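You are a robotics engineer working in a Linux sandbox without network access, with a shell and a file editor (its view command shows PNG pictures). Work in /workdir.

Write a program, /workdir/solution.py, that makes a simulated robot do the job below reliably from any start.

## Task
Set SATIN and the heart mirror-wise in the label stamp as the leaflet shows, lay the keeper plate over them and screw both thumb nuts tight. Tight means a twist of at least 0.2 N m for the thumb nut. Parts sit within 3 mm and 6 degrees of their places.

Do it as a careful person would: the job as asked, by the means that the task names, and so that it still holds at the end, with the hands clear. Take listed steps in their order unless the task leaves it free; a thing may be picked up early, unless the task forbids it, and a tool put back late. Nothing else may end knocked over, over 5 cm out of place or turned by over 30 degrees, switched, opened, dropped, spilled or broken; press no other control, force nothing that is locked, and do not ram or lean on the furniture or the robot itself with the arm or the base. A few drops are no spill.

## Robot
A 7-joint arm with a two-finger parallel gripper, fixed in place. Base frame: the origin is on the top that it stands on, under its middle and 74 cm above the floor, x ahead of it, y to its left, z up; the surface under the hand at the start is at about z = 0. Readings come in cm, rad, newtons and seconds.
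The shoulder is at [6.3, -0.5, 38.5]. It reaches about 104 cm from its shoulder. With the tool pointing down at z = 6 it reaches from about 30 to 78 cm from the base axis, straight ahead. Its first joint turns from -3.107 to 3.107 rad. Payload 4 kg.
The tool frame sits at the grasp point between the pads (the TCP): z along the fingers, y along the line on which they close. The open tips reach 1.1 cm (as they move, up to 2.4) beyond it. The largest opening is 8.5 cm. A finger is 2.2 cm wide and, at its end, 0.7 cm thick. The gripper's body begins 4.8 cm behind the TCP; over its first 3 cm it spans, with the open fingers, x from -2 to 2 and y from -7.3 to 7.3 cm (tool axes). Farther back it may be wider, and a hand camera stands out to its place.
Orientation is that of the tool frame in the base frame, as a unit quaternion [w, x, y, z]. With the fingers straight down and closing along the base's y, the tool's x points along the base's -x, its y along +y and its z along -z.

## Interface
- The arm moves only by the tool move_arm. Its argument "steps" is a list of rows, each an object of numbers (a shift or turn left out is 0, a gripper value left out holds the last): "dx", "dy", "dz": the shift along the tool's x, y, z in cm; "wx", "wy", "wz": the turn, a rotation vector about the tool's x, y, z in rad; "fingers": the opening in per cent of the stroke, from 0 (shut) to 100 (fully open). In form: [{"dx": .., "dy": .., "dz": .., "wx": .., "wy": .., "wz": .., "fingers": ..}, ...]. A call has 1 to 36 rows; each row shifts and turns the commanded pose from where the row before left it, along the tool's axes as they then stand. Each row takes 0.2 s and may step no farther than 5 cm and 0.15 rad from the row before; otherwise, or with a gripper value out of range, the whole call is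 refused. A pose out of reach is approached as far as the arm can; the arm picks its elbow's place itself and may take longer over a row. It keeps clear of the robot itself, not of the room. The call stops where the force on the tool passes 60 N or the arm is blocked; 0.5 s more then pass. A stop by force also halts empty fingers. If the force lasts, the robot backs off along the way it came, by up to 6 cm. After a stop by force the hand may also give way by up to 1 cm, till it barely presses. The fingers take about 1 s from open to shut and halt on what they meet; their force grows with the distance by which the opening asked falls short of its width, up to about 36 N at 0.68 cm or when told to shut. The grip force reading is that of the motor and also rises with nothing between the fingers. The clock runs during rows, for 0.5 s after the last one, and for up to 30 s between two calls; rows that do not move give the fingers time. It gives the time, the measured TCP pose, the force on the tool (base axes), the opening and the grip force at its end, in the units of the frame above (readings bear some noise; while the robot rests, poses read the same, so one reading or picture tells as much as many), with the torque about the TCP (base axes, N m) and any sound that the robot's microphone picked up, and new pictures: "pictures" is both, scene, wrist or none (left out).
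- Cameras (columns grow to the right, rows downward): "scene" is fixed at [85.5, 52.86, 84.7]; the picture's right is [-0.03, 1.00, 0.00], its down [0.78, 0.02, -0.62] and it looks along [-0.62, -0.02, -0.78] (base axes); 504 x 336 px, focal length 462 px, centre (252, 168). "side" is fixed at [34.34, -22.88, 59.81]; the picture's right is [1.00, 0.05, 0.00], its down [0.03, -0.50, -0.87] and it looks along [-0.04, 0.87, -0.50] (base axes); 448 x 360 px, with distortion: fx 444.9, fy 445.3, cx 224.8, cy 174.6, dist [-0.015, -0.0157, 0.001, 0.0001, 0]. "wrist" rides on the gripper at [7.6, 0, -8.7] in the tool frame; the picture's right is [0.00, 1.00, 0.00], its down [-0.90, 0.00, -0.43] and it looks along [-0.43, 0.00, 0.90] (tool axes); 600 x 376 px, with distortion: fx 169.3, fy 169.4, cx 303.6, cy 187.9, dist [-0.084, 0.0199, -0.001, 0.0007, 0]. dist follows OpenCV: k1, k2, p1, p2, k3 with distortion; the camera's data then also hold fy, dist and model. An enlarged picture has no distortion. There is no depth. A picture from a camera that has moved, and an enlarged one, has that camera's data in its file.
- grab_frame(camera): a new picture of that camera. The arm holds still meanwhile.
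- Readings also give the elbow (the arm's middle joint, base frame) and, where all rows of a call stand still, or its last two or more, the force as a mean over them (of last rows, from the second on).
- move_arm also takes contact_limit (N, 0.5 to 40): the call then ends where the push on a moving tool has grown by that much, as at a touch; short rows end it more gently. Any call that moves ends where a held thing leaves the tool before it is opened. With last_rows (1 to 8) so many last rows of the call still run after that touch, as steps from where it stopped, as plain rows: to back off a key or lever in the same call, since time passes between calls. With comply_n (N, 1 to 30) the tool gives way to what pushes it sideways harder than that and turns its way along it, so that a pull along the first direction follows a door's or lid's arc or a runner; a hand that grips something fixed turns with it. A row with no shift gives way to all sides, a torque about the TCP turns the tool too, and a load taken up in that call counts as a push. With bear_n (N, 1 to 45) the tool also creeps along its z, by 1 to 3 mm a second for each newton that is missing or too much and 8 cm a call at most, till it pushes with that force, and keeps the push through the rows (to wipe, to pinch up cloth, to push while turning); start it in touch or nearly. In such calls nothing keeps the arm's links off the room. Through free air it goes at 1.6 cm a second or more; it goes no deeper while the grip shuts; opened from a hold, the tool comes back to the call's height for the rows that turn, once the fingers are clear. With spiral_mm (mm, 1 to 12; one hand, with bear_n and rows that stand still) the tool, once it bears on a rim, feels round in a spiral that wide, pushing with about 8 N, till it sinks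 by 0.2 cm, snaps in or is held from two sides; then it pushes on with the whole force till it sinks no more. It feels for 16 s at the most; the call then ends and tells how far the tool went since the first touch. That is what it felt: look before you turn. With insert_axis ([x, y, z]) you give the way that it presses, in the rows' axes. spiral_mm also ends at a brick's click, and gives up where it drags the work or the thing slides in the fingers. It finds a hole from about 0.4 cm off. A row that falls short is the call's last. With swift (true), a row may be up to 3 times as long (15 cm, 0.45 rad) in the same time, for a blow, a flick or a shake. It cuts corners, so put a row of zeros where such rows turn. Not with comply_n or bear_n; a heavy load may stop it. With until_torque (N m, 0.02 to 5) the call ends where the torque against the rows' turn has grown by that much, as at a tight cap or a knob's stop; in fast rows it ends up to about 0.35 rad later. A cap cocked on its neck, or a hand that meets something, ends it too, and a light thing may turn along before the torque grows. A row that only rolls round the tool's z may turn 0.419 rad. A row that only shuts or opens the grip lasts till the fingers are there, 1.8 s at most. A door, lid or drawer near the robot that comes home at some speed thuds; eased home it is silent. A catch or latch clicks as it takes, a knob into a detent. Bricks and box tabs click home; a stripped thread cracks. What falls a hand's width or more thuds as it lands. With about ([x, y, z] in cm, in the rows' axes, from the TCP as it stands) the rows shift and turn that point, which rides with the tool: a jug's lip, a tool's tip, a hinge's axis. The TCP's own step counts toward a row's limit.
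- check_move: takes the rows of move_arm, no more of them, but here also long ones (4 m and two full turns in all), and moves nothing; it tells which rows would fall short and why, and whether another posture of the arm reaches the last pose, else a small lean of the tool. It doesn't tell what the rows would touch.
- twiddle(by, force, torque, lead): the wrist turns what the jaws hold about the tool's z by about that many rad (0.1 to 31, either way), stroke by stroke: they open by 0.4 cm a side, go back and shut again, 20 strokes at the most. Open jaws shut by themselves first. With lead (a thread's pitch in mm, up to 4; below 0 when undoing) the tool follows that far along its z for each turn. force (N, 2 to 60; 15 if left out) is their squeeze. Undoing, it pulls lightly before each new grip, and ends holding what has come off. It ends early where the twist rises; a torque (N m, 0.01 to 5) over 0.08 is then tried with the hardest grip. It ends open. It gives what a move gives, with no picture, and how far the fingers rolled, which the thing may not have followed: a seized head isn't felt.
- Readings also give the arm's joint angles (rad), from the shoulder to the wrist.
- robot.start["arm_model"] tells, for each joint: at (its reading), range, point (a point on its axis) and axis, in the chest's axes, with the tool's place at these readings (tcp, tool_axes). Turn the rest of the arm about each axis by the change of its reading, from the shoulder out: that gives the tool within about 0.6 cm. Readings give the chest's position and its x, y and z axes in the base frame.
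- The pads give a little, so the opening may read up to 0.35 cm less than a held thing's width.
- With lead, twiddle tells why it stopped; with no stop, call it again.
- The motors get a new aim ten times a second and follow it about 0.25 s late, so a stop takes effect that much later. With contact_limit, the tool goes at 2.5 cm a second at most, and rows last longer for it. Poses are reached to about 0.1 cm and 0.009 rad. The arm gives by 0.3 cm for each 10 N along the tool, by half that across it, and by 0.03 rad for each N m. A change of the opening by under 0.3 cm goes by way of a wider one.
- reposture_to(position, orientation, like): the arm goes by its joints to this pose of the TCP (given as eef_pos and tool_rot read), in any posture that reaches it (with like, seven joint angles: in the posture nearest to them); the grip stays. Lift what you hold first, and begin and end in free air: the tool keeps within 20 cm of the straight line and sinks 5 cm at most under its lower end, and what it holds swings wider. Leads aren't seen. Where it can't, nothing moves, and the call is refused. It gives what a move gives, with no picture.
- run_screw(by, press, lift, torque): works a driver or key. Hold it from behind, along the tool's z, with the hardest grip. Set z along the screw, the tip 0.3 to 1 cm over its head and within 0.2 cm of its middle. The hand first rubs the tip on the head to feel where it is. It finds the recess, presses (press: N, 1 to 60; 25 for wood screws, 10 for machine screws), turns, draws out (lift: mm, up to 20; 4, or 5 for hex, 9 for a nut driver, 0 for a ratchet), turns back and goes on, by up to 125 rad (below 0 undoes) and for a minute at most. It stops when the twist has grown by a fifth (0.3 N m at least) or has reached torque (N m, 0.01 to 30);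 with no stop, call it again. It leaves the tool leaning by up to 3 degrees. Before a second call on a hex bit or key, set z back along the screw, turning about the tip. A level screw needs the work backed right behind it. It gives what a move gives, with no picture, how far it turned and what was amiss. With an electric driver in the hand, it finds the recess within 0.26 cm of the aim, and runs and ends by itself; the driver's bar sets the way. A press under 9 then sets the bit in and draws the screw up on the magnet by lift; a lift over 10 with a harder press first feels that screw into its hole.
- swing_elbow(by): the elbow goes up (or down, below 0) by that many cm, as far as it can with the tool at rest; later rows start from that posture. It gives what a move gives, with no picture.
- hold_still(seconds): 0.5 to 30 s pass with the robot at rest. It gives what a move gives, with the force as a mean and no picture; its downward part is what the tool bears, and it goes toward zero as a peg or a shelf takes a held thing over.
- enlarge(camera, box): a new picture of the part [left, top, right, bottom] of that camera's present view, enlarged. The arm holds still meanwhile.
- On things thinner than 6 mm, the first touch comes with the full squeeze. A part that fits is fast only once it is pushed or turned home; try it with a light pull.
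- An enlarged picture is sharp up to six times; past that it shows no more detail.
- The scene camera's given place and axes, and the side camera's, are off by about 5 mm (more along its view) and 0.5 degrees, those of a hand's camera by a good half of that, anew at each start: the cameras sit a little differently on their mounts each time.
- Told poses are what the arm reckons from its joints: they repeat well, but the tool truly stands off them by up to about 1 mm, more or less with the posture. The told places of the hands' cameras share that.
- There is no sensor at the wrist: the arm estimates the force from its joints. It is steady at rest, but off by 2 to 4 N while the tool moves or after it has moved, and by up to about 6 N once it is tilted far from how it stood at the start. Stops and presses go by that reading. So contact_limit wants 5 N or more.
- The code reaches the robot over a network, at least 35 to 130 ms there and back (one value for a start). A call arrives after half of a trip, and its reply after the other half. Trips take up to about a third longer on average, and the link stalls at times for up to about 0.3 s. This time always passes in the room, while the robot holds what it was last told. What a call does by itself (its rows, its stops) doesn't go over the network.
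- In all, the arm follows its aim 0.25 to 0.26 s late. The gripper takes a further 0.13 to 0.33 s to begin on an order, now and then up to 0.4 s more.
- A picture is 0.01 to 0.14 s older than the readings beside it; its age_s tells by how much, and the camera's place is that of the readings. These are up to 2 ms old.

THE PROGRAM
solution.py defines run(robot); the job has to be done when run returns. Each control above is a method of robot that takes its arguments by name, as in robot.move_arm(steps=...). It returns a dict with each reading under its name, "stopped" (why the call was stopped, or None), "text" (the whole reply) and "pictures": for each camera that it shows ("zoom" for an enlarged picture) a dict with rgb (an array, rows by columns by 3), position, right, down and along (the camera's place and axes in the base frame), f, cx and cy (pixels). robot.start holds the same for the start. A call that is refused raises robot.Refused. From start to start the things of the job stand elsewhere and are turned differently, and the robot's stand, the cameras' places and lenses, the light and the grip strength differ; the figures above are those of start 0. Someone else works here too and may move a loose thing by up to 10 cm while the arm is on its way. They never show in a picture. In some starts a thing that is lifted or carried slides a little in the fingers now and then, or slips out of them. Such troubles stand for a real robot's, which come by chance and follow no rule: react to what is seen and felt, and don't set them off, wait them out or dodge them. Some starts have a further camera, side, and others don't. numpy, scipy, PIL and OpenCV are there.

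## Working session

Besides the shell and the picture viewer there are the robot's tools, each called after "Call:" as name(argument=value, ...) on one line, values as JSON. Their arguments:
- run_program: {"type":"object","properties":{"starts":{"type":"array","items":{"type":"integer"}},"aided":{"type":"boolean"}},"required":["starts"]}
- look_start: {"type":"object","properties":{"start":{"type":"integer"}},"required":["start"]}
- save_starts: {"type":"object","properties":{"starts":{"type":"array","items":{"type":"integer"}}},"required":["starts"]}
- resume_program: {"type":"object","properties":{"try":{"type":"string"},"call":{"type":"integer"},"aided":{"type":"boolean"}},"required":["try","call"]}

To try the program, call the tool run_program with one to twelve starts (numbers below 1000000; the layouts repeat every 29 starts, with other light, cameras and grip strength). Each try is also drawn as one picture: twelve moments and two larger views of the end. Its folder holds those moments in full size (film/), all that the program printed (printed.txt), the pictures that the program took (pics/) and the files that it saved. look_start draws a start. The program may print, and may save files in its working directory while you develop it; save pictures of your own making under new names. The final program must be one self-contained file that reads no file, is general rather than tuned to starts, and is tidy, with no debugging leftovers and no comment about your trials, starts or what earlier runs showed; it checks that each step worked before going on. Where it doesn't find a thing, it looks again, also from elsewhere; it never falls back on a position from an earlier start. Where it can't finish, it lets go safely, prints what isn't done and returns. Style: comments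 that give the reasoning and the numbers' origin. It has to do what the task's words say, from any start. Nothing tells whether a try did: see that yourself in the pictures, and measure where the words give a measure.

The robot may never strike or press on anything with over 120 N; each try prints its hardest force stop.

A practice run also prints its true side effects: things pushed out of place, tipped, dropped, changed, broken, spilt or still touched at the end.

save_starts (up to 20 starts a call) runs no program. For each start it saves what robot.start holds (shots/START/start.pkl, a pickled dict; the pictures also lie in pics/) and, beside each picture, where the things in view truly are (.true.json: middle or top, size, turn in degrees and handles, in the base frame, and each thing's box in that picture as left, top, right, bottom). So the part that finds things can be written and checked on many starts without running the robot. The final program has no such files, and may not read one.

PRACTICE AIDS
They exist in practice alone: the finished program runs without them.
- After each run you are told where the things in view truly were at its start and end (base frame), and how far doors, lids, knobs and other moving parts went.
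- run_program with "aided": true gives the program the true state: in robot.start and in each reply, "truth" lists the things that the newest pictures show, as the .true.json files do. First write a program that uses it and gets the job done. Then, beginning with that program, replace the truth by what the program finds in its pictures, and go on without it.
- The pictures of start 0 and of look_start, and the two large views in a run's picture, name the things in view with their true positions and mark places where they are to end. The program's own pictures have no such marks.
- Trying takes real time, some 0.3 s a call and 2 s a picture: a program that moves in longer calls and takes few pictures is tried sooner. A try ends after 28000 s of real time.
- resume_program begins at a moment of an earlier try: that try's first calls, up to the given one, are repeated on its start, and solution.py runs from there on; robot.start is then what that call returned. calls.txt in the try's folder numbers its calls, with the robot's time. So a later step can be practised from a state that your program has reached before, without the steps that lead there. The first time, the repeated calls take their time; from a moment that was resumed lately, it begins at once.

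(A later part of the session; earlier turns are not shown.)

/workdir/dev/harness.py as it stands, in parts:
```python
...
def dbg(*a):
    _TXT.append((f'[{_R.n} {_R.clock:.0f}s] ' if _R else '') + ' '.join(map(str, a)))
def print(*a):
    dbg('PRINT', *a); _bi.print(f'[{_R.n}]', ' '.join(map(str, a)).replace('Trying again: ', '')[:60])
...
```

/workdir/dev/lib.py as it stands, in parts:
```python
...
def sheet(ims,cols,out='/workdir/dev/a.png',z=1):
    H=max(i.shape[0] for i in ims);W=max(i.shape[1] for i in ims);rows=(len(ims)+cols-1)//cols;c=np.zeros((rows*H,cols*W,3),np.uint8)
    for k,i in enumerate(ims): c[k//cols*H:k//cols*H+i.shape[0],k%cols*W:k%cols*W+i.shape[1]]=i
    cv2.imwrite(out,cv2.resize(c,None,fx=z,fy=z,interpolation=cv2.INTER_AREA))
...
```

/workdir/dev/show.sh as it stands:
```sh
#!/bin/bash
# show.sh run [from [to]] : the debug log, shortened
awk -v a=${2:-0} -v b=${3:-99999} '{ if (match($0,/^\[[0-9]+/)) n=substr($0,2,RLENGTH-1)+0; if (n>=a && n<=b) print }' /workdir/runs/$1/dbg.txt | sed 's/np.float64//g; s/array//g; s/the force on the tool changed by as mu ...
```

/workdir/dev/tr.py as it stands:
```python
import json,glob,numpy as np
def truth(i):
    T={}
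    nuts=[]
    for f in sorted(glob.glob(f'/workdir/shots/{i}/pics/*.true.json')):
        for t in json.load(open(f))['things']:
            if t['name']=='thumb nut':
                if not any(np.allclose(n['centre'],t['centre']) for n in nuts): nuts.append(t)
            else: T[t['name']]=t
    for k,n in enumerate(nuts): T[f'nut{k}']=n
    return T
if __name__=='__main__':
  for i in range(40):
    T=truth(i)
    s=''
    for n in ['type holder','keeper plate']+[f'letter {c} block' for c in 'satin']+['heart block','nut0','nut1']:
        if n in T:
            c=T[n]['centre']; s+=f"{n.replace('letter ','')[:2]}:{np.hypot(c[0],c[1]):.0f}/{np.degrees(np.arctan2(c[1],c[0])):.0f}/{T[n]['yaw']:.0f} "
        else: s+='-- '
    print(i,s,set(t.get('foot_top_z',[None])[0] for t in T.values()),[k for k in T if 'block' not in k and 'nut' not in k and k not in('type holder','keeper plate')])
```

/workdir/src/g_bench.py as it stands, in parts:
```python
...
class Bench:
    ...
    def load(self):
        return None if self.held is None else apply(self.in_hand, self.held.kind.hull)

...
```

Call:
run_program(starts=[0,17,19,15,6,1,3,22,27], aided=true)

```text
start 0: the program ran to its end; ended at 233 s after 123 calls; force stops 0; side effects: none; picture: runs/014_start0/film.png
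truly, at the start (base frame, cm): type holder middle [29.6, 44.1, 3.9], turned -132.0 degrees; letter s block middle [14.9, 54.4, 2.7], turned 123.0 degrees; letter a block middle [42.7, 61.3, 2.7], turned -1.0 degrees; letter t block middle [29.9, 59.0, 2.7], turned 96.0 degrees; letter i block middle [14.3, 68.4, 2.7], turned 89.0 degrees; letter n block middle [-3.2, 43.0, 2.7], turned -155.0 degrees; heart block middle [25.2, 69.3, 2.7], turned 41.0 degrees; keeper plate middle [39.3, 76.7, 2.7], turned 45.0 degrees; thumb nut middle [36.8, 63.6, 2.0], turned 99.0 degrees; thumb nut middle [47.2, 55.4, 2.0], turned 60.0 degrees
truly, at the end (base frame, cm): type holder middle [29.6, 44.1, 3.9], turned -132.0 degrees; letter s block middle [14.9, 54.4, 2.7], turned 123.0 degrees; letter a block middle [42.7, 61.3, 2.7], turned -1.0 degrees; letter t block middle [29.9, 59.0, 2.7], turned 96.0 degrees; letter i block middle [23.6, 54.5, 2.4], turned -139.0 degrees; letter n block middle [-3.2, 43.0, 2.7], turned -155.0 degrees; heart block middle [25.2, 69.3, 2.7], turned 41.0 degrees; keeper plate middle [41.3, 79.8, 2.7], turned 45.0 degrees; thumb nut middle [13.2, 37.3, 2.4], turned 75.0 degrees; thumb nut middle [16.0, 45.7, 2.4], turned -179.0 degrees; stamp kit board middle [20.2, 67.5, 1.2], turned 45.0 degrees; stamp leaflet middle [7.2, 80.5, 14.5], turned 45.0 degrees; red scrunchie middle [-1.7, 28.0, 1.4], its own corners [[-1.3, 25.2, 1.4], [1.1, 28.0, 1.3], [-2.2, 30.9, 1.3], [-4.5, 28.5, 1.4]], 71% lying open; ribbon reel middle [-8.1, 34.4, 1.5], turned 45.0 degrees
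[121] Done: SATIN and the heart are set, the keeper plate is on an

start 17: the program ran to its end; ended at 244 s after 125 calls; force stops 0; side effects: none; picture: runs/014_start17/film.png
truly, at the start (base frame, cm): type holder middle [54.5, 14.2, 3.9], turned 0.0 degrees; letter s block middle [44.3, 23.1, 2.7], turned -68.0 degrees; letter a block middle [33.1, 32.7, 2.7], turned 179.0 degrees; letter t block middle [63.7, 22.6, 2.7], turned 167.0 degrees; letter i block middle [53.4, 37.4, 2.7], turned -23.0 degrees; letter n block middle [27.8, 24.7, 2.7], turned 35.0 degrees; heart block middle [30.8, 40.3, 2.7], turned -15.0 degrees; keeper plate middle [72.4, 33.9, 2.7], turned 2.0 degrees; thumb nut middle [48.5, 32.5, 2.0], turned -140.0 degrees; thumb nut middle [77.0, 42.5, 2.0], turned 167.0 degrees; stamp kit board middle [52.2, 40.4, 1.2], turned 2.0 degrees; stamp leaflet middle [51.7, 58.7, 14.5], turned 2.0 degrees; red scrunchie middle [8.6, 31.0, 1.4], its own corners [[7.0, 28.7, 1.4], [10.6, 29.0, 1.3], [10.3, 33.4, 1.3], [7.0, 33.3, 1.4]], 71% lying open; ribbon reel middle [8.6, 40.0, 1.5], turned 0.0 degrees
truly, at the end (base frame, cm): type holder middle [54.5, 14.2, 3.9], turned 0.0 degrees; letter s block middle [55.6, 1.4, 1.5], turned 165.0 degrees; letter a block middle [33.1, 32.7, 2.7], turned 179.0 degrees; letter t block middle [63.7, 22.6, 2.7], turned 167.0 degrees; letter i block middle [53.4, 37.4, 2.7], turned -23.0 degrees; letter n block middle [27.8, 24.7, 2.7], turned 35.0 degrees; heart block middle [30.8, 40.3, 2.7], turned -15.0 degrees; keeper plate middle [75.1, 34.7, 2.7], turned 3.0 degrees; thumb nut middle [46.1, 32.2, 2.4], turned 120.0 degrees; thumb nut middle [35.4, 20.0, 2.4], turned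 43.0 degrees; stamp kit board middle [52.2, 40.4, 1.2], turned 2.0 degrees; teal scrunchie middle [95.8, 18.5, 1.4], its own corners [[93.3, 17.3, 1.5], [97.5, 16.1, 1.3], [97.8, 20.5, 1.3], [93.2, 19.8, 1.4]], 71% lying open; stamp leaflet middle [51.7, 58.7, 14.5], turned 2.0 degrees; small dish middle [100.0, 18.5, 0.5], turned 0.0 degrees; brown hair claw middle [104.2, 18.5, 1.9], turned 8.0 degrees
[123] Done: SATIN and the heart are set, the keeper plate is on an

start 19: the program ran to its end; ended at 307 s after 165 calls; force stops 0; side effects: none; picture: runs/014_start19/film.png
truly, at the start (base frame, cm): type holder middle [60.9, 23.2, 3.9], turned -7.0 degrees; letter s block middle [37.4, 30.2, 2.7], turned 129.0 degrees; letter a block middle [36.9, 42.0, 2.7], turned -133.0 degrees; letter t block middle [46.9, 34.4, 2.7], turned -56.0 degrees; letter i block middle [26.1, 39.8, 2.7], turned -81.0 degrees; letter n block middle [33.8, 24.2, 2.7], turned 103.0 degrees; heart block middle [41.8, 28.0, 2.7], turned -26.0 degrees; keeper plate middle [77.0, 31.5, 2.7], turned 0.0 degrees; thumb nut middle [80.5, 12.5, 2.0], turned 163.0 degrees; thumb nut middle [65.7, 14.4, 2.0], turned -55.0 degrees; stamp kit board middle [57.0, 38.5, 1.2], turned 0.0 degrees; stamp leaflet middle [57.0, 56.9, 14.5], turned 0.0 degrees; ribbon reel middle [13.6, 35.0, 1.5], turned 0.0 degrees; red scrunchie middle [13.6, 26.0, 1.4], its own corners [[12.0, 23.7, 1.4], [15.6, 24.0, 1.3], [15.3, 28.4, 1.3], [12.0, 28.3, 1.4]], 71% lying open
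truly, at the end (base frame, cm): type holder middle [60.9, 23.2, 3.9], turned -6.0 degrees; letter s block middle [56.3, 15.2, 2.4], turned -14.0 degrees; letter a block middle [36.9, 42.0, 2.7], turned -133.0 degrees; letter t block middle [46.9, 34.4, 2.7], turned -56.0 degrees; letter i block middle [26.1, 39.8, 2.7], turned -81.0 degrees; letter n block middle [60.8, 13.8, 2.7], turned -8.0 degrees; heart block middle [41.8, 28.0, 2.7], turned -26.0 degrees; keeper plate middle [79.9, 31.9, 2.7], turned -1.0 degrees; thumb nut middle [47.8, 14.3, 2.4], turned 59.0 degrees; thumb nut middle [38.5, 16.5, 2.4], turned -137.0 degrees; stamp kit board middle [57.0, 38.5, 1.2], turned 0.0 degrees; teal scrunchie middle [100.8, 13.5, 1.4], its own corners [[98.3, 12.3, 1.5], [102.5, 11.1, 1.3], [102.8, 15.5, 1.3], [98.2, 14.8, 1.4]], 71% lying open; stamp leaflet middle [57.0, 56.9, 14.5], turned 0.0 degrees
[163] Done: SATIN and the heart are set, the keeper plate is on an

start 15: the program ran to its end; ended at 689 s after 329 calls; force stops 0; side effects: none; picture: runs/014_start15/film.png
truly, at the start (base frame, cm): type holder middle [60.5, 2.3, 3.9], turned 129.0 degrees; letter s block middle [56.9, 23.5, 2.7], turned -16.0 degrees; letter a block middle [63.4, 38.0, 2.7], turned 54.0 degrees; letter t block middle [48.2, 24.8, 2.7], turned 165.0 degrees; letter i block middle [81.9, 15.5, 2.7], turned -1.0 degrees; letter n block middle [57.7, -5.0, 2.7], turned 167.0 degrees; heart block middle [60.2, 28.7, 2.7], turned 100.0 degrees; keeper plate middle [46.7, -6.1, 2.7], turned -135.0 degrees; thumb nut middle [73.1, 8.1, 2.0], turned 13.0 degrees; thumb nut middle [30.4, -8.8, 2.0], turned -62.0 degrees
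truly, at the end (base frame, cm): type holder middle [60.5, 2.2, 3.9], turned 129.0 degrees; letter s block middle [57.9, 5.4, 4.3], turned -51.0 degrees; letter a block middle [59.0, 4.2, 4.3], turned 129.0 degrees; letter t block middle [60.0, 2.9, 4.3], turned 129.0 degrees; letter i block middle [61.0, 1.7, 4.3], turned -51.0 degrees; letter n block middle [62.0, 0.4, 4.3], turned 129.0 degrees; heart block middle [63.0, -0.8, 4.3], turned 129.0 degrees; keeper plate middle [60.5, 2.1, 5.1], turned 129.0 degrees; thumb nut middle [64.7, -3.0, 6.2], turned 103.0 degrees; thumb nut middle [56.3, 7.5, 6.5], turned 117.0 degrees; stamp kit board middle [65.8, 3.1, 1.2], turned -135.0 degrees; stamp leaflet middle [78.8, -10.0, 14.5], turned -135.0 degrees
[327] Done: SATIN and the heart are set, the keeper plate is on an

start 6: the program ran to its end; ended at 1240 s after 345 calls; force stops 0; side effects: none; picture: runs/014_start6/film.png
truly, at the start (base frame, cm): type holder middle [48.1, 3.6, 3.9], turned -135.0 degrees; letter s block middle [74.0, 11.9, 2.7], turned 178.0 degrees; letter a block middle [61.5, 16.7, 2.7], turned 43.0 degrees; letter t block middle [81.1, 20.8, 2.7], turned 111.0 degrees; letter i block middle [63.5, 31.0, 2.7], turned -146.0 degrees; letter n block middle [40.7, 11.9, 2.7], turned -172.0 degrees; heart block middle [52.5, 25.1, 2.7], turned 2.0 degrees; keeper plate middle [37.4, -14.1, 2.7], turned -135.0 degrees; thumb nut middle [59.5, -2.2, 2.0], turned -8.0 degrees; thumb nut middle [20.5, -12.2, 2.0], turned 86.0 degrees; stamp leaflet middle [69.5, -18.1, 14.5], turned -135.0 degrees; stamp kit board middle [56.5, -5.0, 1.2], turned -135.0 degrees
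truly, at the end (base frame, cm): type holder middle [56.1, 11.6, 3.9], turned -135.0 degrees; letter s block middle [53.3, 8.8, 4.3], turned -136.0 degrees; letter a block middle [54.5, 10.0, 4.3], turned -136.0 degrees; letter t block middle [55.6, 11.1, 4.3], turned -136.0 degrees; letter i block middle [56.8, 12.2, 4.3], turned -136.0 degrees; letter n block middle [57.9, 13.3, 4.3], turned -136.0 degrees; heart block middle [59.0, 14.5, 4.3], turned -135.0 degrees; keeper plate middle [55.9, 11.4, 6.5], turned -134.0 degrees; thumb nut middle [59.5, -2.2, 2.0], turned -8.0 degrees; thumb nut middle [51.4, 6.9, 5.7], turned -174.0 degrees; stamp kit board middle [56.5, -5.0, 1.2], turned -135.0 degrees; stamp leaflet middle [69.5, -18.1, 14.5], turned -135.0 degrees; red scrunchie middle [79.5, 35.6, 1.4], its own corners [[79.0, 38.4, 1.4], [76.7, 35.6, 1.3], [79.9, 32.7, 1.3], [82.3, 35.2, 1.4]], 71% lying open; ribbon reel middle [85.8, 29.3, 1.5], turned -135.0 degrees
[343] Stopped: the job gets no further. Not done: screw a thumb nu

start 1: the program ran to its end; ended at 1127 s after 536 calls; force stops 0; side effects: none; picture: runs/014_start1/film.png
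truly, at the start (base frame, cm): type holder middle [34.8, 7.4, 3.8], turned 136.0 degrees; letter s block middle [61.3, 33.7, 2.7], turned -162.0 degrees; letter a block middle [45.5, -1.5, 2.7], turned 133.0 degrees; letter t block middle [60.5, 10.1, 2.7], turned -94.0 degrees; letter i block middle [71.7, 32.3, 2.7], turned -26.0 degrees; letter n block middle [39.6, 16.1, 2.7], turned 41.0 degrees; heart block middle [64.3, 19.2, 2.7], turned 82.0 degrees; keeper plate middle [38.5, -13.1, 2.7], turned -135.0 degrees; thumb nut middle [46.8, -13.9, 2.0], turned 31.0 degrees; thumb nut middle [45.0, 9.8, 2.0], turned -46.0 degrees; stamp leaflet middle [70.6, -16.9, 14.5], turned -135.0 degrees; stamp kit board middle [57.6, -3.9, 1.2], turned -135.0 degrees
truly, at the end (base frame, cm): type holder middle [62.2, 8.6, 3.9], turned 169.0 degrees; letter s block middle [58.3, 9.4, 4.3], turned 169.0 degrees; letter a block middle [59.9, 9.1, 4.4], turned 169.0 degrees; letter t block middle [61.5, 8.7, 4.3], turned 169.0 degrees; letter i block middle [63.0, 8.5, 4.3], turned -11.0 degrees; letter n block middle [64.6, 8.2, 4.3], turned -11.0 degrees; heart block middle [66.2, 7.9, 4.3], turned 169.0 degrees; keeper plate middle [61.9, 8.9, 6.5], turned 173.0 degrees; thumb nut middle [59.7, 26.3, 2.0], turned 82.0 degrees; thumb nut middle [55.6, 9.8, 5.7], turned 26.0 degrees; red scrunchie middle [79.5, 35.7, 1.4], its own corners [[79.0, 38.4, 1.4], [76.7, 35.7, 1.3], [79.9, 32.7, 1.3], [82.3, 35.2, 1.4]], 71% lying open; ribbon reel middle [85.8, 29.3, 1.5], turned -135.0 degrees; order tray middle [85.6, 35.4, 0.6], turned -135.0 degrees; pink hair claw middle [85.3, 41.5, 1.9], turned -135.0 degrees; stamp kit board middle [57.6, -3.9, 1.2], turned -135.0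 degrees; hair pin tin middle [91.6, 35.1, 1.4], turned -135.0 degrees
[307] the holder is no longer where it was.
Traceback (most recent call last):
  File "solution.py", line 2171, in g
    try: show(r, *a, **k)
         ~~~~^^^^^^^^^^^^
  File "solution.py", line 2184, in <lambda>
    _wrap(Search, 'examine', lambda r, s, kind, guess: dbg('examine', kind.name, np.round(guess[:3,3],1), '->', r, _p(r.pose) if r else '', _vs(r)))
                                                                                                                                            ~~~^^^
  File "solution.py", line 2183, in _vs
    return '' if best is None else f"| true {best[1]['name']} off {np.round(part.middle-best[1]['centre'],2)} yaw {best[1]['yaw']} tilt {best[1]['tilt']}"
                                                                                                                   ~~~~~~~^^^^^^^
KeyError: 'yaw'
[376] the holder can't be brought to where it can be worked on.
[411] the thumb nut met something on its way down.
[430] the thumb nut met something on its way down.
[449] the thumb nut met something on its way down.
[450] the arm fell short of where it was sent (None).
[468] the holder is no longer where it was.
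Traceback (most recent call last):
  File "solution.py", line 2171, in g
    try: show(r, *a, **k)
         ~~~~^^^^^^^^^^^^
  File "solution.py", line 2184, in <lambda>
    _wrap(Search, 'examine', lambda r, s, kind, guess: dbg('examine', kind.name, np.round(guess[:3,3],1), '->', r, _p(r.pose) if r else '', _vs(r)))
                                                                                                                                            ~~~^^^
  File "solution.py", line 2183, in _vs
    return '' if best is None else f"| true {best[1]['name']} off {np.round(part.middle-best[1]['centre'],2)} yaw {best[1]['yaw']} tilt {best[1]['tilt']}"
                                                                                                                   ~~~~~~~^^^^^^^
KeyError: 'yaw'
[528] Stopped: the job gets no further. Not done: screw a thumb nu

start 3: the program ran to its end; ended at 1119 s after 484 calls; force stops 0; side effects: none; picture: runs/014_start3/film.png
truly, at the start (base frame, cm): type holder middle [54.1, 14.4, 3.7], turned 97.0 degrees; letter s block middle [39.2, 44.4, 2.7], turned -25.0 degrees; letter a block middle [66.4, 22.1, 2.7], turned -156.0 degrees; letter t block middle [57.7, 38.2, 2.7], turned 90.0 degrees; letter i block middle [41.3, 32.4, 2.7], turned 22.0 degrees; letter n block middle [57.1, 44.4, 2.7], turned 90.0 degrees; heart block middle [52.3, 31.2, 2.7], turned 137.0 degrees; keeper plate middle [72.4, 34.9, 2.7], turned -1.0 degrees; thumb nut middle [73.9, 14.3, 2.0], turned 159.0 degrees; thumb nut middle [70.6, 20.4, 2.0], turned -38.0 degrees; stamp kit board middle [52.5, 42.2, 1.2], turned -1.0 degrees; stamp leaflet middle [52.7, 60.6, 14.5], turned -1.0 degrees
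truly, at the end (base frame, cm): type holder middle [49.0, 28.0, 4.1], turned 55.0 degrees; letter s block middle [50.8, 31.5, 4.0], turned 54.0 degrees; letter a block middle [49.5, 30.4, 3.9], turned 54.0 degrees; letter t block middle [48.9, 28.9, 3.4], turned 57.0 degrees; letter i block middle [47.8, 27.6, 2.8], turned 52.0 degrees; letter n block middle [46.3, 26.7, 2.7], turned 49.0 degrees; heart block middle [44.1, 25.5, 2.8], turned 52.0 degrees; keeper plate middle [47.0, 29.9, 3.7], turned 35.0 degrees; thumb nut middle [20.8, 16.6, 2.4], turned 67.0 degrees; thumb nut middle [51.4, 34.5, 3.5], turned 65.0 degrees; teal scrunchie middle [95.8, 18.5, 1.4], its own corners [[93.3, 17.3, 1.5], [97.5, 16.1, 1.3], [97.8, 20.5, 1.3], [93.2, 19.8, 1.4]], 71% lying open; small dish middle [100.0, 18.5, 0.5], turned 0.0 degrees; brown hair claw middle [104.2, 18.5, 1.9], turned 8.0 degrees; satin scarf middle [106.6, 43.3, 1.9], its own corners [[100.0, 39.2, 0.0], [113.3, 35.5, 0.0], [118.5, 55.9, 0.5], [95.6, 51.1, 0.0]], 33% lying open
[147] the N block slipped out of the fingers.
[160] the N block slipped out of the fingers.
[295] the thumb nut slipped out of the fingers.
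[309] the thumb nut met something on its way down.
[312] something lies where the thumb nut was to go.
[364] the thumb nut slipped out of the fingers.
[482] Stopped: could not find 1 type holder, 1 thumb nut. Not done

start 22: the program ran to its end; ended at 1122 s after 331 calls; force stops 0; side effects: none; picture: runs/014_start22/film.png
truly, at the start (base frame, cm): type holder middle [60.6, 23.3, 3.9], turned 74.0 degrees; letter s block middle [58.1, 38.9, 2.7], turned 51.0 degrees; letter a block middle [44.6, 20.2, 2.7], turned 179.0 degrees; letter t block middle [45.8, 31.2, 2.7], turned 115.0 degrees; letter i block middle [46.2, 38.4, 2.7], turned -73.0 degrees; letter n block middle [35.1, 25.9, 2.7], turned -160.0 degrees; heart block middle [51.5, 27.7, 2.7], turned -12.0 degrees; keeper plate middle [76.5, 29.3, 2.7], turned -2.0 degrees; thumb nut middle [75.3, 15.0, 2.0], turned -126.0 degrees; thumb nut middle [87.6, 19.9, 2.0], turned -153.0 degrees
truly, at the end (base frame, cm): type holder middle [60.6, 23.3, 3.9], turned 74.0 degrees; letter s block middle [61.7, 27.1, 4.3], turned 74.0 degrees; letter a block middle [61.3, 25.6, 4.3], turned 74.0 degrees; letter t block middle [60.8, 24.0, 4.3], turned 74.0 degrees; letter i block middle [60.4, 22.5, 4.3], turned -106.0 degrees; letter n block middle [59.9, 21.0, 4.3], turned -106.0 degrees; heart block middle [59.4, 19.4, 4.3], turned 74.0 degrees; keeper plate middle [60.5, 23.4, 5.5], turned 73.0 degrees; thumb nut middle [75.3, 15.0, 2.0], turned -126.0 degrees; thumb nut middle [62.5, 29.7, 6.0], turned -126.0 degrees; stamp kit board middle [56.8, 37.0, 1.2], turned -2.0 degrees; stamp leaflet middle [57.4, 55.3, 14.5], turned -2.0 degrees; teal scrunchie middle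 [100.8, 13.5, 1.4], its own corners [[98.3, 12.3, 1.5], [102.5, 11.1, 1.3], [102.8, 15.5, 1.3], [98.2, 14.8, 1.4]], 71% lying open
[329] Stopped: the job gets no further. Not done: screw a thumb nu

start 27: the program ran to its end; ended at 838 s after 433 calls; force stops 0; side effects: none; picture: runs/014_start27/film.png
truly, at the start (base frame, cm): type holder middle [61.9, -10.2, 3.9], turned 17.0 degrees; letter s block middle [57.6, -0.4, 2.7], turned 115.0 degrees; letter a block middle [73.3, -13.7, 2.7], turned 85.0 degrees; letter t block middle [41.9, 10.1, 2.7], turned 46.0 degrees; letter i block middle [53.8, 6.7, 2.7], turned 97.0 degrees; letter n block middle [43.0, -7.1, 2.7], turned -19.0 degrees; heart block middle [33.4, -8.7, 2.7], turned -35.0 degrees; keeper plate middle [76.7, -25.1, 2.7], turned -45.0 degrees; thumb nut middle [74.5, -39.9, 2.0], turned 160.0 degrees; thumb nut middle [65.7, -37.9, 2.0], turned 125.0 degrees
truly, at the end (base frame, cm): type holder middle [59.1, -11.2, 3.9], turned 18.0 degrees; letter s block middle [63.0, -9.9, 4.3], turned -162.0 degrees; letter a block middle [61.5, -10.4, 4.3], turned 18.0 degrees; letter t block middle [59.9, -10.9, 4.3], turned 18.0 degrees; letter i block middle [58.4, -11.5, 4.3], turned 18.0 degrees; letter n block middle [56.9, -11.9, 4.3], turned 18.0 degrees; heart block middle [55.3, -12.4, 4.3], turned 18.0 degrees; keeper plate middle [59.1, -11.2, 5.1], turned 17.0 degrees; thumb nut middle [52.7, -13.2, 6.8], turned 145.0 degrees; thumb nut middle [65.5, -9.2, 6.2], turned -133.0 degrees; ribbon reel middle [34.4, 22.2, 1.5], turned -45.0 degrees; red scrunchie middle [28.0, 15.8, 1.4], its own corners [[25.2, 15.4, 1.4], [28.0, 13.0, 1.3], [30.9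, 16.3, 1.3], [28.5, 18.6, 1.4]], 71% lying open; order tray middle [28.3, 21.9, 0.6], turned -45.0 degrees; hair pin tin middle [28.6, 28.0, 1.4], turned -45.0 degrees; pink hair claw middle [22.2, 21.6, 1.9], turned -45.0 degrees; stamp kit board middle [67.5, -6.0, 1.2], turned -45.0 degrees
[104] the fingers missed the T block.
[318] the thumb nut doesn't go into its place.
[352] the type holder is no longer where it was.
[409] the type holder is no longer where it was.
[415] the type holder is no longer where it was.
[421] the type holder is no longer where it was.
[427] the type holder is no longer where it was.
[431] Stopped: the job gets no further. Not done: screw a thumb nu
```

```bash
cd /workdir; for s in 15 6 22; do echo == $s; n=$(grep -n "plan keeper" runs/014_start$s/dbg.txt | head -1 | sed 's/^[0-9]*:\[\([0-9]*\).*/\1/'); W=190 dev/show.sh 014_start$s $n | grep -v "^\S* \S* *holder 0.[678]" | head -38; done
```

```text
== 15
[223 366s] seated heart block 0.78 [-0.194 -0.02 0.051 0.004 0.032 0.008] ('heart', 0.968532919883728)
[223 366s] plan keeper plate ((0.02), 6.0, 0.0, 'pick', ([-0.147, 41.145, 4.096, 0. , -0. , 0.929]), 'place', ([ 0.044, 54.497, 6.342, -0.005, 0.005, -0.934]), 'tilt', 0.01)
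[225 370s] confirm keeper plate 0.93 | true keeper plate off [ 0.03 -0. -0.01] yaw -135.0 tilt 0
[229 377s] picked keeper plate 4.56 27.1
[231 381s] in hand keeper plate [0.82, 0.83] [-0.033 -0.022 -0.002 0.002 0.003 0. ]
[235 383s] in hand keeper plate [0.79, 0.82] [-0.01 -0.018 0.02 0.003 0.002 0.001]
[237 385s] keeper over
[244 394s] lowered [-0.012 -0.074 0.169] [-1.9 -0.3 6.8]
[247 397s] seated keeper plate 0.84 [-0.023 -0.024 0.066 -0.002 -0. -0.003] 
[247 397s] plan thumb nut ((0.0), 4.0, 0.0, 'pick', ([-0.343, 25.942, 4.343, 0. , -0. , 0.077]), 'place', ([ 0.151, 50.839, 8.326, -0.004, 0.006, 0.007]), 'tilt', 0.01)
[249 401s] confirm thumb nut 0.81 | true thumb nut off [-0.08 0.05 -0.01] yaw -62.0 tilt 0
[253 407s] picked thumb nut 2.6 26.9
[255 411s] in hand thumb nut [0.74, 0.76] [-0.025 -0.016 0.102 -0.01 -0.002 0. ]
[256 411s] holder 0.57 [-0.211 0.125 -0.013 0.001 -0.001 -0.008]
[259 414s] in hand thumb nut [0.82, 0.83] [-0.047 0.017 0.144 -0.008 -0.003 0. ]
[266 422s] STOP move_arm {'contact_limit': 9.0} stopped in row 7: touch [0.6, 0.8, 0.7]
[266 422s] lowered [ 0.179 -0.106 0.905] [0.6 0.8 0.7]
[270 425s] nut height [-0.01 -0.01 1. ] 0.26 [0.2 0.2 0.2 0.2 0.2 0.2 0.2 0.2 0.2 0.2 0.2 0.2 0.3 0.3 0.2 0.2 0.2 0.2]
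[272 425s] nut height [ 0. -0. 1.] 0.3 [0.2 0.2 0.2 0.2 0.1 0.1 0.1 0.1 0.2 0.2 0.2 0.3 0.3 0.3 0.3 0.2 0.2 0.2]
[276 494s] twiddle 16.057 6 None dz -0.22 xy [0.005 0.02 ] [ 0.7 -0.7 -0.8] [0.18, 0.14, -0.02]
[279 496s] nut height [-0.01 -0. 1.18] 0.17 [0.1 0.1 0.1 0.1 0.1 0.1 0.1 0.1 0.1 0.2 0.1 0.1 0.1 0.1 0.2 0.2 0.1 0.1]
[287 510s] STOP twiddle {'by': 31, 'torque': 0.4, 'lead': 1.25} the jaws are shut, and hold nothing [-0.3, -1.4, 0.5]
[287 510s] twiddle 0.0 0 the jaws are shut, and hold nothing dz 0.12 xy [-0.008 0.064] [-0.3 -1.4 0.5] [0.27, -0.12, 0.07]
[288 511s] plan thumb nut ((0.0), 4.0, 0.0, 'pick', ([ 0.12 , 67.634, 4.34 , 0. , -0. , 0.137]), 'place', ([-0.055, 58.797, 8.414, -0.006, 0.008, 0.214]), 'tilt', 0.01)
[290 515s] confirm thumb nut 0.85 | true thumb nut off [ 0. -0.04 -0. ] yaw 13.0 tilt 0
[294 522s] picked thumb nut 2.6 27.2
[296 525s] in hand thumb nut [0.79, 0.8] [ 0.028 -0.04 -0.01 -0.001 -0.011 -0. ]
[297 525s] holder 0.52 [ 0.126 -0.233 0.032 -0. -0.001 0. ]
[300 528s] in hand thumb nut [0.82, 0.83] [ 0.019 -0.036 0.002 -0.002 -0.013 -0. ]
[303 532s] lowered [ 0.085 -0.14 0.866] [-1. 3.1 5. ]
[307 535s] nut height [-0. 0. 0.9] 0.29 [0.3 0.3 0.2 0.2 0.2 0.2 0.2 0.2 0.2 0.2 0.2 0.3 0.3 0.3 0.2 0.3 0.2 0.2]
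[309 535s] nut height [-0. -0. -0.21] 0.29 [0.3 0.3 0.2 0.2 0.2 0.2 0.2 0.2 0.2 0.2 0.2 0.3 0.3 0.3 0.3 0.3 0.3 0.2]
[312 604s] twiddle 16.057 6 None dz -0.15 xy [-0.004 0.102] [-0.5 -0.3 -1.6] [0.01, 0.04, 0.1]
[315 606s] nut height [-0. -0. 0.7] 0.28 [0.1 0.1 0.1 0.1 0.1 0.1 0.2 0.2 0.2 0.2 0.3 0.2 0.2 0.1 0.1 0.1 0.2 0.2]
[320 675s] twiddle 13.788 5 None dz -0.28 xy [-0.023 -0.082] [ 0.7 0.4 -1.7] [-0.09, 0.21, 0.08]
[322 676s] holder 0.59 [ 1.183 -0.003 0.006 -0. 0. -0. ]
[323 676s] nut height [-0. -0.01 1.19] 0.13 [0.1 0.1 0.1 0.1 0.1 0.1 0.1 0.1 0.1 0.1 0.1 0.1 0.1 0.1 0.1 0.1 0.1 0.1]
[326 685s] STOP twiddle {'by': 31, 'torque': 0.4, 'lead': 1.25} the jaws are shut, and hold nothing [0.1, -0.8, -1.0]
== 6
[197 304s] seated heart block 0.86 [ 0.036 -0.081 0.109 -0.017 -0.018 0.003] ('heart', 0.957162082195282)
[197 304s] plan keeper plate ((0.03), 6.0, 0.0, 'pick', ([-0.424, 34.33 , 4.088, -0. , 0. , 1.201]), 'place', ([ 0.228, 51.419, 6.552, -0.006, -0.002, 0.554]), 'tilt', 0.01)
[199 311s] confirm keeper plate 0.93 | true keeper plate off [-0. 0. -0.01] yaw -135.0 tilt 0
[203 318s] picked keeper plate 4.56 20.3
[205 322s] in hand keeper plate [0.82, 0.86] [ 0.052 -0.014 0.136 0.001 0.01 0.001]
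[209 325s] in hand keeper plate [0.85, 0.9] [ 0.039 -0.004 0.17 0.002 0.005 0.002]
[211 326s] keeper over
[215 332s] STOP move_arm {'contact_limit': 9.0} stopped in row 17: touch [-1.6, -0.7, 3.8]
[215 332s] lowered [-0.032 0.006 0.055] [-1.6 -0.7 3.8]
[218 335s] seated keeper plate 0.89 [-0.049 0.027 0.029 0.002 0.004 0.003] 
[218 335s] plan thumb nut None
[218 335s] plan thumb nut ((0.24), 4.0, 0.0, 'pick', ([-0.707, 19.726, 4.222, 0.029, 0.349, -0.083]), 'place', ([-0.019, 37.187, 4.22 , -0.007, 0.35 , 0.019]), 'tilt', 0.0)
[220 340s] confirm thumb nut 0.83 | true thumb nut off [-0. 0.04 0.01] yaw 86.0 tilt 0
[225 347s] picked thumb nut 2.6 21.0
[227 350s] in hand thumb nut [0.85, 0.86] [-0.02 0.023 0.075 -0.006 -0.001 -0. ]
[229 355s] STOP move_arm {'contact_limit': 9.0} stopped in row 8: touch [-0.2, 0.9, 2.7]
[233 359s] examine thumb nut [42.5 -0.7 1.2] -> thumb nut [42.5 -0.69 1.2 ] yaw -90.0 tilt 0.0 | true thumb nut off [ 0.1 0.01 -0. ] yaw 131.0 tilt 0
[233 359s] plan thumb nut ((0.0), 4.0, 0.0, 'pick', ([-0.019, 36.493, 4.345, -0. , 0. , 0.019]), 'place', ([ 0.151, 45.925, 8.536, -0.005, -0.004, 0.107]), 'tilt', 0.01)
[235 360s] confirm thumb nut 0.88 | true thumb nut off [-0.01 0.06 0. ] yaw 131.0 tilt 0
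[239 366s] picked thumb nut 2.6 20.6
[241 368s] in hand thumb nut [0.78, 0.8] [-0.021 -0.03 0.065 -0.015 -0.001 -0. ]
[242 368s] holder 0.92 [-0.061 0.039 -0.002 -0.001 -0.001 -0.001]
[245 371s] in hand thumb nut [0.83, 0.84] [-0.024 -0.006 0.081 -0.011 -0.002 0. ]
[246 371s] holder 0.93 [-0.043 -0.027 0.076 -0.002 -0.001 -0. ]
[248 375s] lowered [ 0.097 -0.018 0.647] [-4.3 0.9 5.2]
[251 378s] holder 0.92 [ 0.104 0.043 -0.082 -0. -0. 0.001]
[252 378s] nut height [-0.02 -0. 0.91] 0.84 [0.2 0.2 0.2 0.2 0.2 0.2 0.2 0.2 0.2 0.3 0.3 0.7 0.8 0.8 0.4 0.3 0.3 0.3]
[253 378s] holder 0.93 [ 0.016 -0.005 -0.001 -0. -0. 0. ]
[254 378s] nut height [-0.02 0. 0.9 ] 0.84 [0.2 0.2 0.2 0.2 0.2 0.2 0.2 0.2 0.3 0.3 0.3 0.8 0.8 0.7 0.3 0.3 0.3 0.2]
[260 448s] twiddle 16.057 6 None dz -0.25 xy [-0.042 0.004] [-0.3 0.9 2.4] [-0.35, -0.11, 0.04]
[263 450s] nut height [-0.01 0.01 0.11] 0.61 [0.3 0.3 0.4 0.5 0.6 0.6 0.4 0.3 0.3 0.2 0.2 0.3 0.3 0.2 0.2 0.2 0.2 0.1]
[270 520s] twiddle 13.963 5 None dz -0.34 xy [-0.106 0.066] [-1.1 0.4 1.9] [-0.13, -0.26, -0.03]
[273 521s] nut height [-0. -0. -0.18] 0.44 [0.3 0.4 0.4 0.4 0.3 0.3 0.3 0.2 0.2 0.2 0.2 0.2 0.2 0.2 0.2 0.2 0.2 0.2]
[281 592s] twiddle 13.963 5 None dz -0.18 xy [-0.148 0.111] [-0.9 1.5 0.6] [-0.19, -0.21, 0.04]
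[284 593s] nut height [-0.01 0.01 -0.32] 0.3 [0.3 0.3 0.3 0.2 0.2 0.2 0.2 0.2 0.2 0.2 0.2 0.1 0.2 0.2 0.2 0.1 0.1 0.2]
[287 670s] STOP twiddle {'by': 31, 'torque': 0.4, 'lead': 1.25} it turns too hard, or the strokes slip, at about 0.38 N m [-0.1, 2.0, 1.6]
[287 670s] twiddle 11.833 6 it turns too hard, or the strokes slip, at about 0.38 N m dz 0.01 xy [-0.057 0.177] [-0.1 2. 1.6] [-0.36, 0.05, 0.12]
[290 671s] nut height [ 0. -0.01 -0.27] 0.73 [0.7 0.7 0.4 0.3 0.3 0.2 0.2 0.2 0.2 0.2 0.2 0.1 0.1 0.1 0.2 0.2 0.1 0.1]
== 22
[173 247s] seated heart block 0.89 [-0.05 -0.041 0.128 -0.008 0. -0.003] ('heart', 0.9666821956634521)
[173 247s] plan keeper plate ((0.07), 6.0, 0.0, 'pick', ([ 0.395, 76.095, 4.04 , -0.1 , -0.219, -0.43 ]), 'place', ([ 0.4 , 59.192, 6.458, 0.193, -0.152, 0.884]), 'tilt', 0.01)
[175 251s] confirm keeper plate 0.89 | true keeper plate off [-0.03 0.01 -0.01] yaw -2.0 tilt 0
[179 258s] picked keeper plate 4.55 21.5
[181 261s] in hand keeper plate [0.91, 0.92] [-0.042 -0.003 0.099 -0.001 -0. 0.001]
[185 264s] in hand keeper plate [0.92, 0.92] [0.007 0.004 0.128 0. 0. 0.001]
[187 265s] keeper over
[194 274s] STOP move_arm {'contact_limit': 9.0} stopped in row 17: touch [1.5, -2.9, 1.8]
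[194 274s] lowered [ 0.12 -0.046 0.224] [ 1.5 -2.9 1.8]
[197 276s] seated keeper plate 0.9 [-0.011 0.038 0.17 0.018 0.001 -0.002] 
[197 276s] plan thumb nut None
[197 276s] plan thumb nut ((0.41), 4.0, 0.0, 'pick', ([ 0.236, 82.949, 4.06 , 0.133, -0.508, 0.256]), 'place', ([ 0.63 , 55.922, 4.06 , -0.056, -0.522, -0.106]), 'tilt', 0.0)
[199 280s] confirm thumb nut 0.72 | true thumb nut off [-0.02 0.06 0.01] yaw -153.0 tilt 0
[204 288s] picked thumb nut 2.59 22.0
[206 293s] in hand thumb nut [0.6, 0.69] [-0.193 -0.099 0.526 -0.057 0.118 -0.001]
[208 298s] STOP move_arm {'contact_limit': 9.0} stopped in row 7: touch [-0.6, -0.7, 0.4]
[212 303s] examine thumb nut [52.1 33.5 1.2] -> thumb nut [52.41 33.65 1.21] yaw -0.0 tilt 0.0 | true thumb nut off [0.11 0.05 0.01] yaw -151.0 tilt 0
[212 303s] plan thumb nut ((0.0), 4.0, 0.0, 'pick', ([ 0.627, 57.316, 4.356, 0. , -0. , -0.104]), 'place', ([ 0.487, 63.914, 8.36 , 0.005, 0. , -0.249]), 'tilt', 0.01)
[214 305s] confirm thumb nut 0.75 | true thumb nut off [-0. -0.01 0.02] yaw -151.0 tilt 0
[220 313s] picked thumb nut 2.59 21.5
[222 315s] in hand thumb nut [0.69, 0.71] [-0.064 -0.007 0.103 -0.001 0.018 0. ]
[226 318s] in hand thumb nut [0.69, 0.71] [-0.068 -0.01 0.113 -0.002 0.016 0. ]
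[230 323s] lowered [0.128 0.023 0.93 ] [-1.8 0.8 6.2]
[234 326s] nut height [-0. 0.01 0.79] 0.33 [0.2 0.2 0.2 0.2 0.1 0.2 0.2 0.2 0.2 0.3 0.3 0.3 0.3 0.2 0.2 0.2 0.2 0.2]
[236 326s] nut height [-0. 0.01 0.81] 0.25 [0.1 0.2 0.2 0.1 0.1 0.2 0.2 0.2 0.2 0.2 0.2 0.2 0.2 0.2 0.2 0.2 0.2 0.1]
[243 397s] twiddle 15.184 6 None dz -0.32 xy [0.088 0.106] [-0.4 -1.1 0. ] [0.09, 0.01, -0.08]
[246 398s] nut height [-0.01 0.01 0.7 ] 0.59 [0.2 0.2 0.2 0.2 0.2 0.2 0.2 0.3 0.3 0.5 0.6 0.5 0.3 0.2 0.2 0.2 0.2 0.2]
[253 468s] twiddle 13.614 5 None dz -0.24 xy [0.027 0.093] [ 0.8 -2.4 -0.3] [0.21, 0.21, -0.12]
[256 469s] nut height [-0.01 0.01 0.4 ] 0.53 [0.3 0.2 0.3 0.3 0.3 0.3 0.4 0.5 0.5 0.3 0.2 0.2 0.2 0.2 0.2 0.2 0.2 0.2]
[259 544s] twiddle 13.614 6 None dz -0.28 xy [0.055 0.082] [-2.3 -0.4 -0.3] [-0.08, -0.3, -0.25]
[262 545s] nut height [-0. 0.01 -0.09] 0.35 [0.2 0.3 0.3 0.3 0.3 0.2 0.2 0.2 0.1 0.1 0.1 0.1 0.1 0.1 0.1 0.1 0.1 0.2]
[270 585s] STOP twiddle {'by': 31, 'torque': 0.4, 'lead': 1.25} the twist at the wrist rose to the torque asked for [0.2, -1.6, 0.9]
[270 585s] twiddle 2.845 3 the twist at the wrist rose to the torque asked for dz 0.06 xy [-0.083 0.228] [ 0.2 -1.6 0.9] [0.06, 0.01, -0.14]
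[273 587s] nut height [-0.01 -0. -0. ] 0.36 [0.3 0.3 0.3 0.4 0.4 0.3 0.3 0.2 0.2 0.2 0.1 0.1 0.2 0.2 0.2 0.2 0.2 0.1]
[276 624s] STOP twiddle {'by': 31, 'torque': 0.4, 'lead': 1.25} the twist at the wrist rose to the torque asked for [-1.4, -1.5, 0.5]
[276 624s] twiddle 3.473 4 the twist at the wrist rose to the torque asked for dz 0.05 xy [0.078 0.068] [-1.4 -1.5 0.5] [0.01, -0.2, -0.13]
[279 625s] nut height [ 0.01 -0. 0.19] 0.68 [0.4 0.4 0.4 0.4 0.7 0.7 0.5 0.4 0.2 0.2 0.2 0.2 0.2 0.2 0.2 0.2 0.2 0.2]
[282 704s] twiddle 13.614 5 None dz -0.07 xy [-0.055 0.163] [-0.8 -1.7 -1.1] [0.14, -0.14, -0.05]
```

```bash
cd /workdir && cat > dev/nuts.py <<'EOF'
import json,sys,re
for run in sys.argv[1:]:
    L=json.load(open(f'/workdir/runs/{run}/pics.txt'))
    tw=[(int(m.group(1)),m.group(2)) for m in re.finditer(r'\[(\d+) \d+s\]\s+twiddle (.*?) dz',open(f'/workdir/runs/{run}/dbg.txt').read())]
    print('==',run)
    for n,txt in tw:
        def st(p):
            return ' '.join(f"{t['name'][0]}{t['name'][-1]} z{t['centre'][2]} y{t.get('yaw')} t{t.get('tilt')};" for t in (p['truth'] or []) if ('nut' in t['name'] and t['centre'][2]>3) or 'keeper' in t['name'] or 'holder' in t['name'])
        a=[p for p in L if p['n']>n][:1]
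        print(n,txt[:40],'->',st(a[0]) if a else '')
EOF
python3 dev/nuts.py 014_start6 014_start22 014_start15 014_start27 014_start1 | cut -c1-170; python3 -c "
import json
L=json.load(open('/workdir/runs/014_start6/pics.txt'));print([t for t in L[-1]['truth'] if 'nut' in t['name']])"
```

```text
== 014_start6
260 16.057 6 None -> tr z3.9 y-135.0 t0; ke z5.1 y-135.0 t0; tt z6.5 y-55.0 t0;
270 13.963 5 None -> tr z3.9 y-135.0 t0; ke z5.1 y-135.0 t0; tt z6.3 y-132.0 t0;
281 13.963 5 None -> tr z3.9 y-135.0 t0; ke z5.6 y-134.0 t7; tt z6.0 y138.0 t0;
287 11.833 6 it turns too hard, or the strok -> tr z3.9 y-135.0 t0; ke z6.6 y-135.0 t19; tt z5.7 y-172.0 t0;
293 10.821 4 None -> tr z3.9 y-135.0 t0; ke z6.5 y-135.0 t18; tt z5.7 y-174.0 t0;
301 10.996 6 None -> tr z3.9 y-135.0 t0; ke z6.5 y-135.0 t18; tt z5.7 y-174.0 t0;
308 10.821 4 None -> tr z3.9 y-135.0 t0; ke z6.5 y-135.0 t18; tt z5.7 y-174.0 t0;
314 10.821 4 None -> tr z3.9 y-135.0 t0; ke z6.5 y-135.0 t18; tt z5.7 y-174.0 t0;
324 10.996 6 None -> tr z3.9 y-135.0 t0; ke z6.5 y-135.0 t18; tt z5.7 y-174.0 t0;
330 10.821 4 None -> tr z3.9 y-135.0 t0; ke z6.5 y-135.0 t18; tt z5.7 y-174.0 t0;
336 10.996 6 None -> tr z3.9 y-135.0 t0; ke z6.5 y-134.0 t18; tt z5.7 y-174.0 t0;
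342 10.821 4 None -> 
== 014_start22
243 15.184 6 None -> tr z3.9 y74.0 t0; ke z5.1 y74.0 t0; tt z6.5 y53.0 t0;
253 13.614 5 None -> tr z3.9 y74.0 t0; ke z5.1 y74.0 t0; tt z6.3 y-3.0 t0;
259 13.614 6 None -> tr z3.9 y74.0 t0; ke z5.5 y74.0 t5; tt z6.0 y-102.0 t0;
270 2.845 3 the twist at the wrist rose to t -> tr z3.9 y74.0 t0; ke z5.5 y74.0 t6; tt z6.0 y-127.0 t0;
276 3.473 4 the twist at the wrist rose to t -> tr z3.9 y74.0 t0; ke z5.5 y74.0 t6; tt z6.0 y-122.0 t0;
282 13.614 5 None -> tr z3.9 y74.0 t0; ke z5.5 y74.0 t6; tt z6.0 y-127.0 t0;
289 10.472 4 None -> tr z3.9 y74.0 t0; ke z5.5 y74.0 t5; tt z6.0 y-127.0 t0;
296 10.472 4 None -> tr z3.9 y74.0 t0; ke z5.5 y74.0 t5; tt z6.0 y-127.0 t0;
302 10.472 4 None -> tr z3.9 y74.0 t0; ke z5.5 y74.0 t5; tt z6.0 y-127.0 t0;
309 10.472 4 None -> tr z3.9 y74.0 t0; ke z5.5 y74.0 t5; tt z6.0 y-127.0 t0;
320 10.489 5 None -> tr z3.9 y74.0 t0; ke z5.5 y73.0 t5; tt z6.0 y-127.0 t0;
328 6.126 5 it turns too hard, or the stroke -> 
== 014_start15
276 16.057 6 None -> tr z3.9 y129.0 t0; ke z5.1 y129.0 t0; tt z6.5 y117.0 t0;
287 0.0 0 the jaws are shut, and hold nothin -> tr z3.9 y129.0 t0; ke z5.1 y129.0 t0; tt z6.5 y117.0 t0;
312 16.057 6 None -> tr z3.9 y129.0 t0; ke z5.1 y129.0 t0; tt z6.5 y170.0 t0; tt z6.5 y117.0 t0;
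320 13.788 5 None -> tr z3.9 y129.0 t0; ke z5.1 y129.0 t0; tt z6.2 y103.0 t0; tt z6.5 y117.0 t0;
326 0.0 0 the jaws are shut, and hold nothin -> 
== 014_start27
264 16.057 6 None -> tr z3.9 y18.0 t0; ke z5.1 y17.0 t0; tt z6.5 y-43.0 t0;
271 13.963 5 None -> tr z3.9 y18.0 t0; ke z5.1 y17.0 t0; tt z6.2 y-133.0 t0;
277 0.0 0 the jaws are shut, and hold nothin -> tr z3.9 y18.0 t0; ke z5.1 y17.0 t0; tt z6.2 y-133.0 t0;
== 014_start1
260 16.406 6 None -> tr z3.9 y136.0 t0; ke z5.1 y136.0 t0; tt z6.5 y90.0 t0;
268 14.312 6 None -> tr z3.9 y136.0 t0; ke z5.1 y136.0 t0; tt z6.2 y-10.0 t0;
279 14.312 6 None -> tr z3.9 y136.0 t0; ke z5.7 y136.0 t8; tt z6.0 y-114.0 t0;
290 10.629 6 the twist at the wrist rose to  -> tr z3.9 y136.0 t0; ke z6.6 y137.0 t19; tt z5.7 y-9.0 t0;
296 0.506 2 the twist at the wrist rose to t -> tr z3.9 y136.0 t0; ke z6.6 y137.0 t19; tt z5.7 y-9.0 t0;
[{'name': 'thumb nut', 'centre': [59.5, -2.2, 2.0], 'size': [2.6, 2.6, 1.6], 'yaw': -8.0, 'tilt': 0, 'foot_top_z': [1.2, 2.8]}, {'name': 'thumb nut', 'centre': [51.4, 6.9, 5.7], 'size': [2.6, 2.6, 1.6], 'yaw': -174.0, 'tilt': 0, 'foot_top_z': [4.9, 6.5]}]
```

```bash
cd /workdir && cat > /tmp/v.py <<'EOF'
exec(open('/workdir/dev/lib.py').read())
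ims=[]
for run,only in (('014_start15',[269,270,278,279]),('014_start6',[251,252,262,263]),('014_start22',[233,234,245,246])):
    ims+=[v.rgb[:,:,::-1] for v in load(run,only=only)]
sheet(ims,4,z=0.62)
EOF
python3 /tmp/v.py
```

```text
(no output)
```

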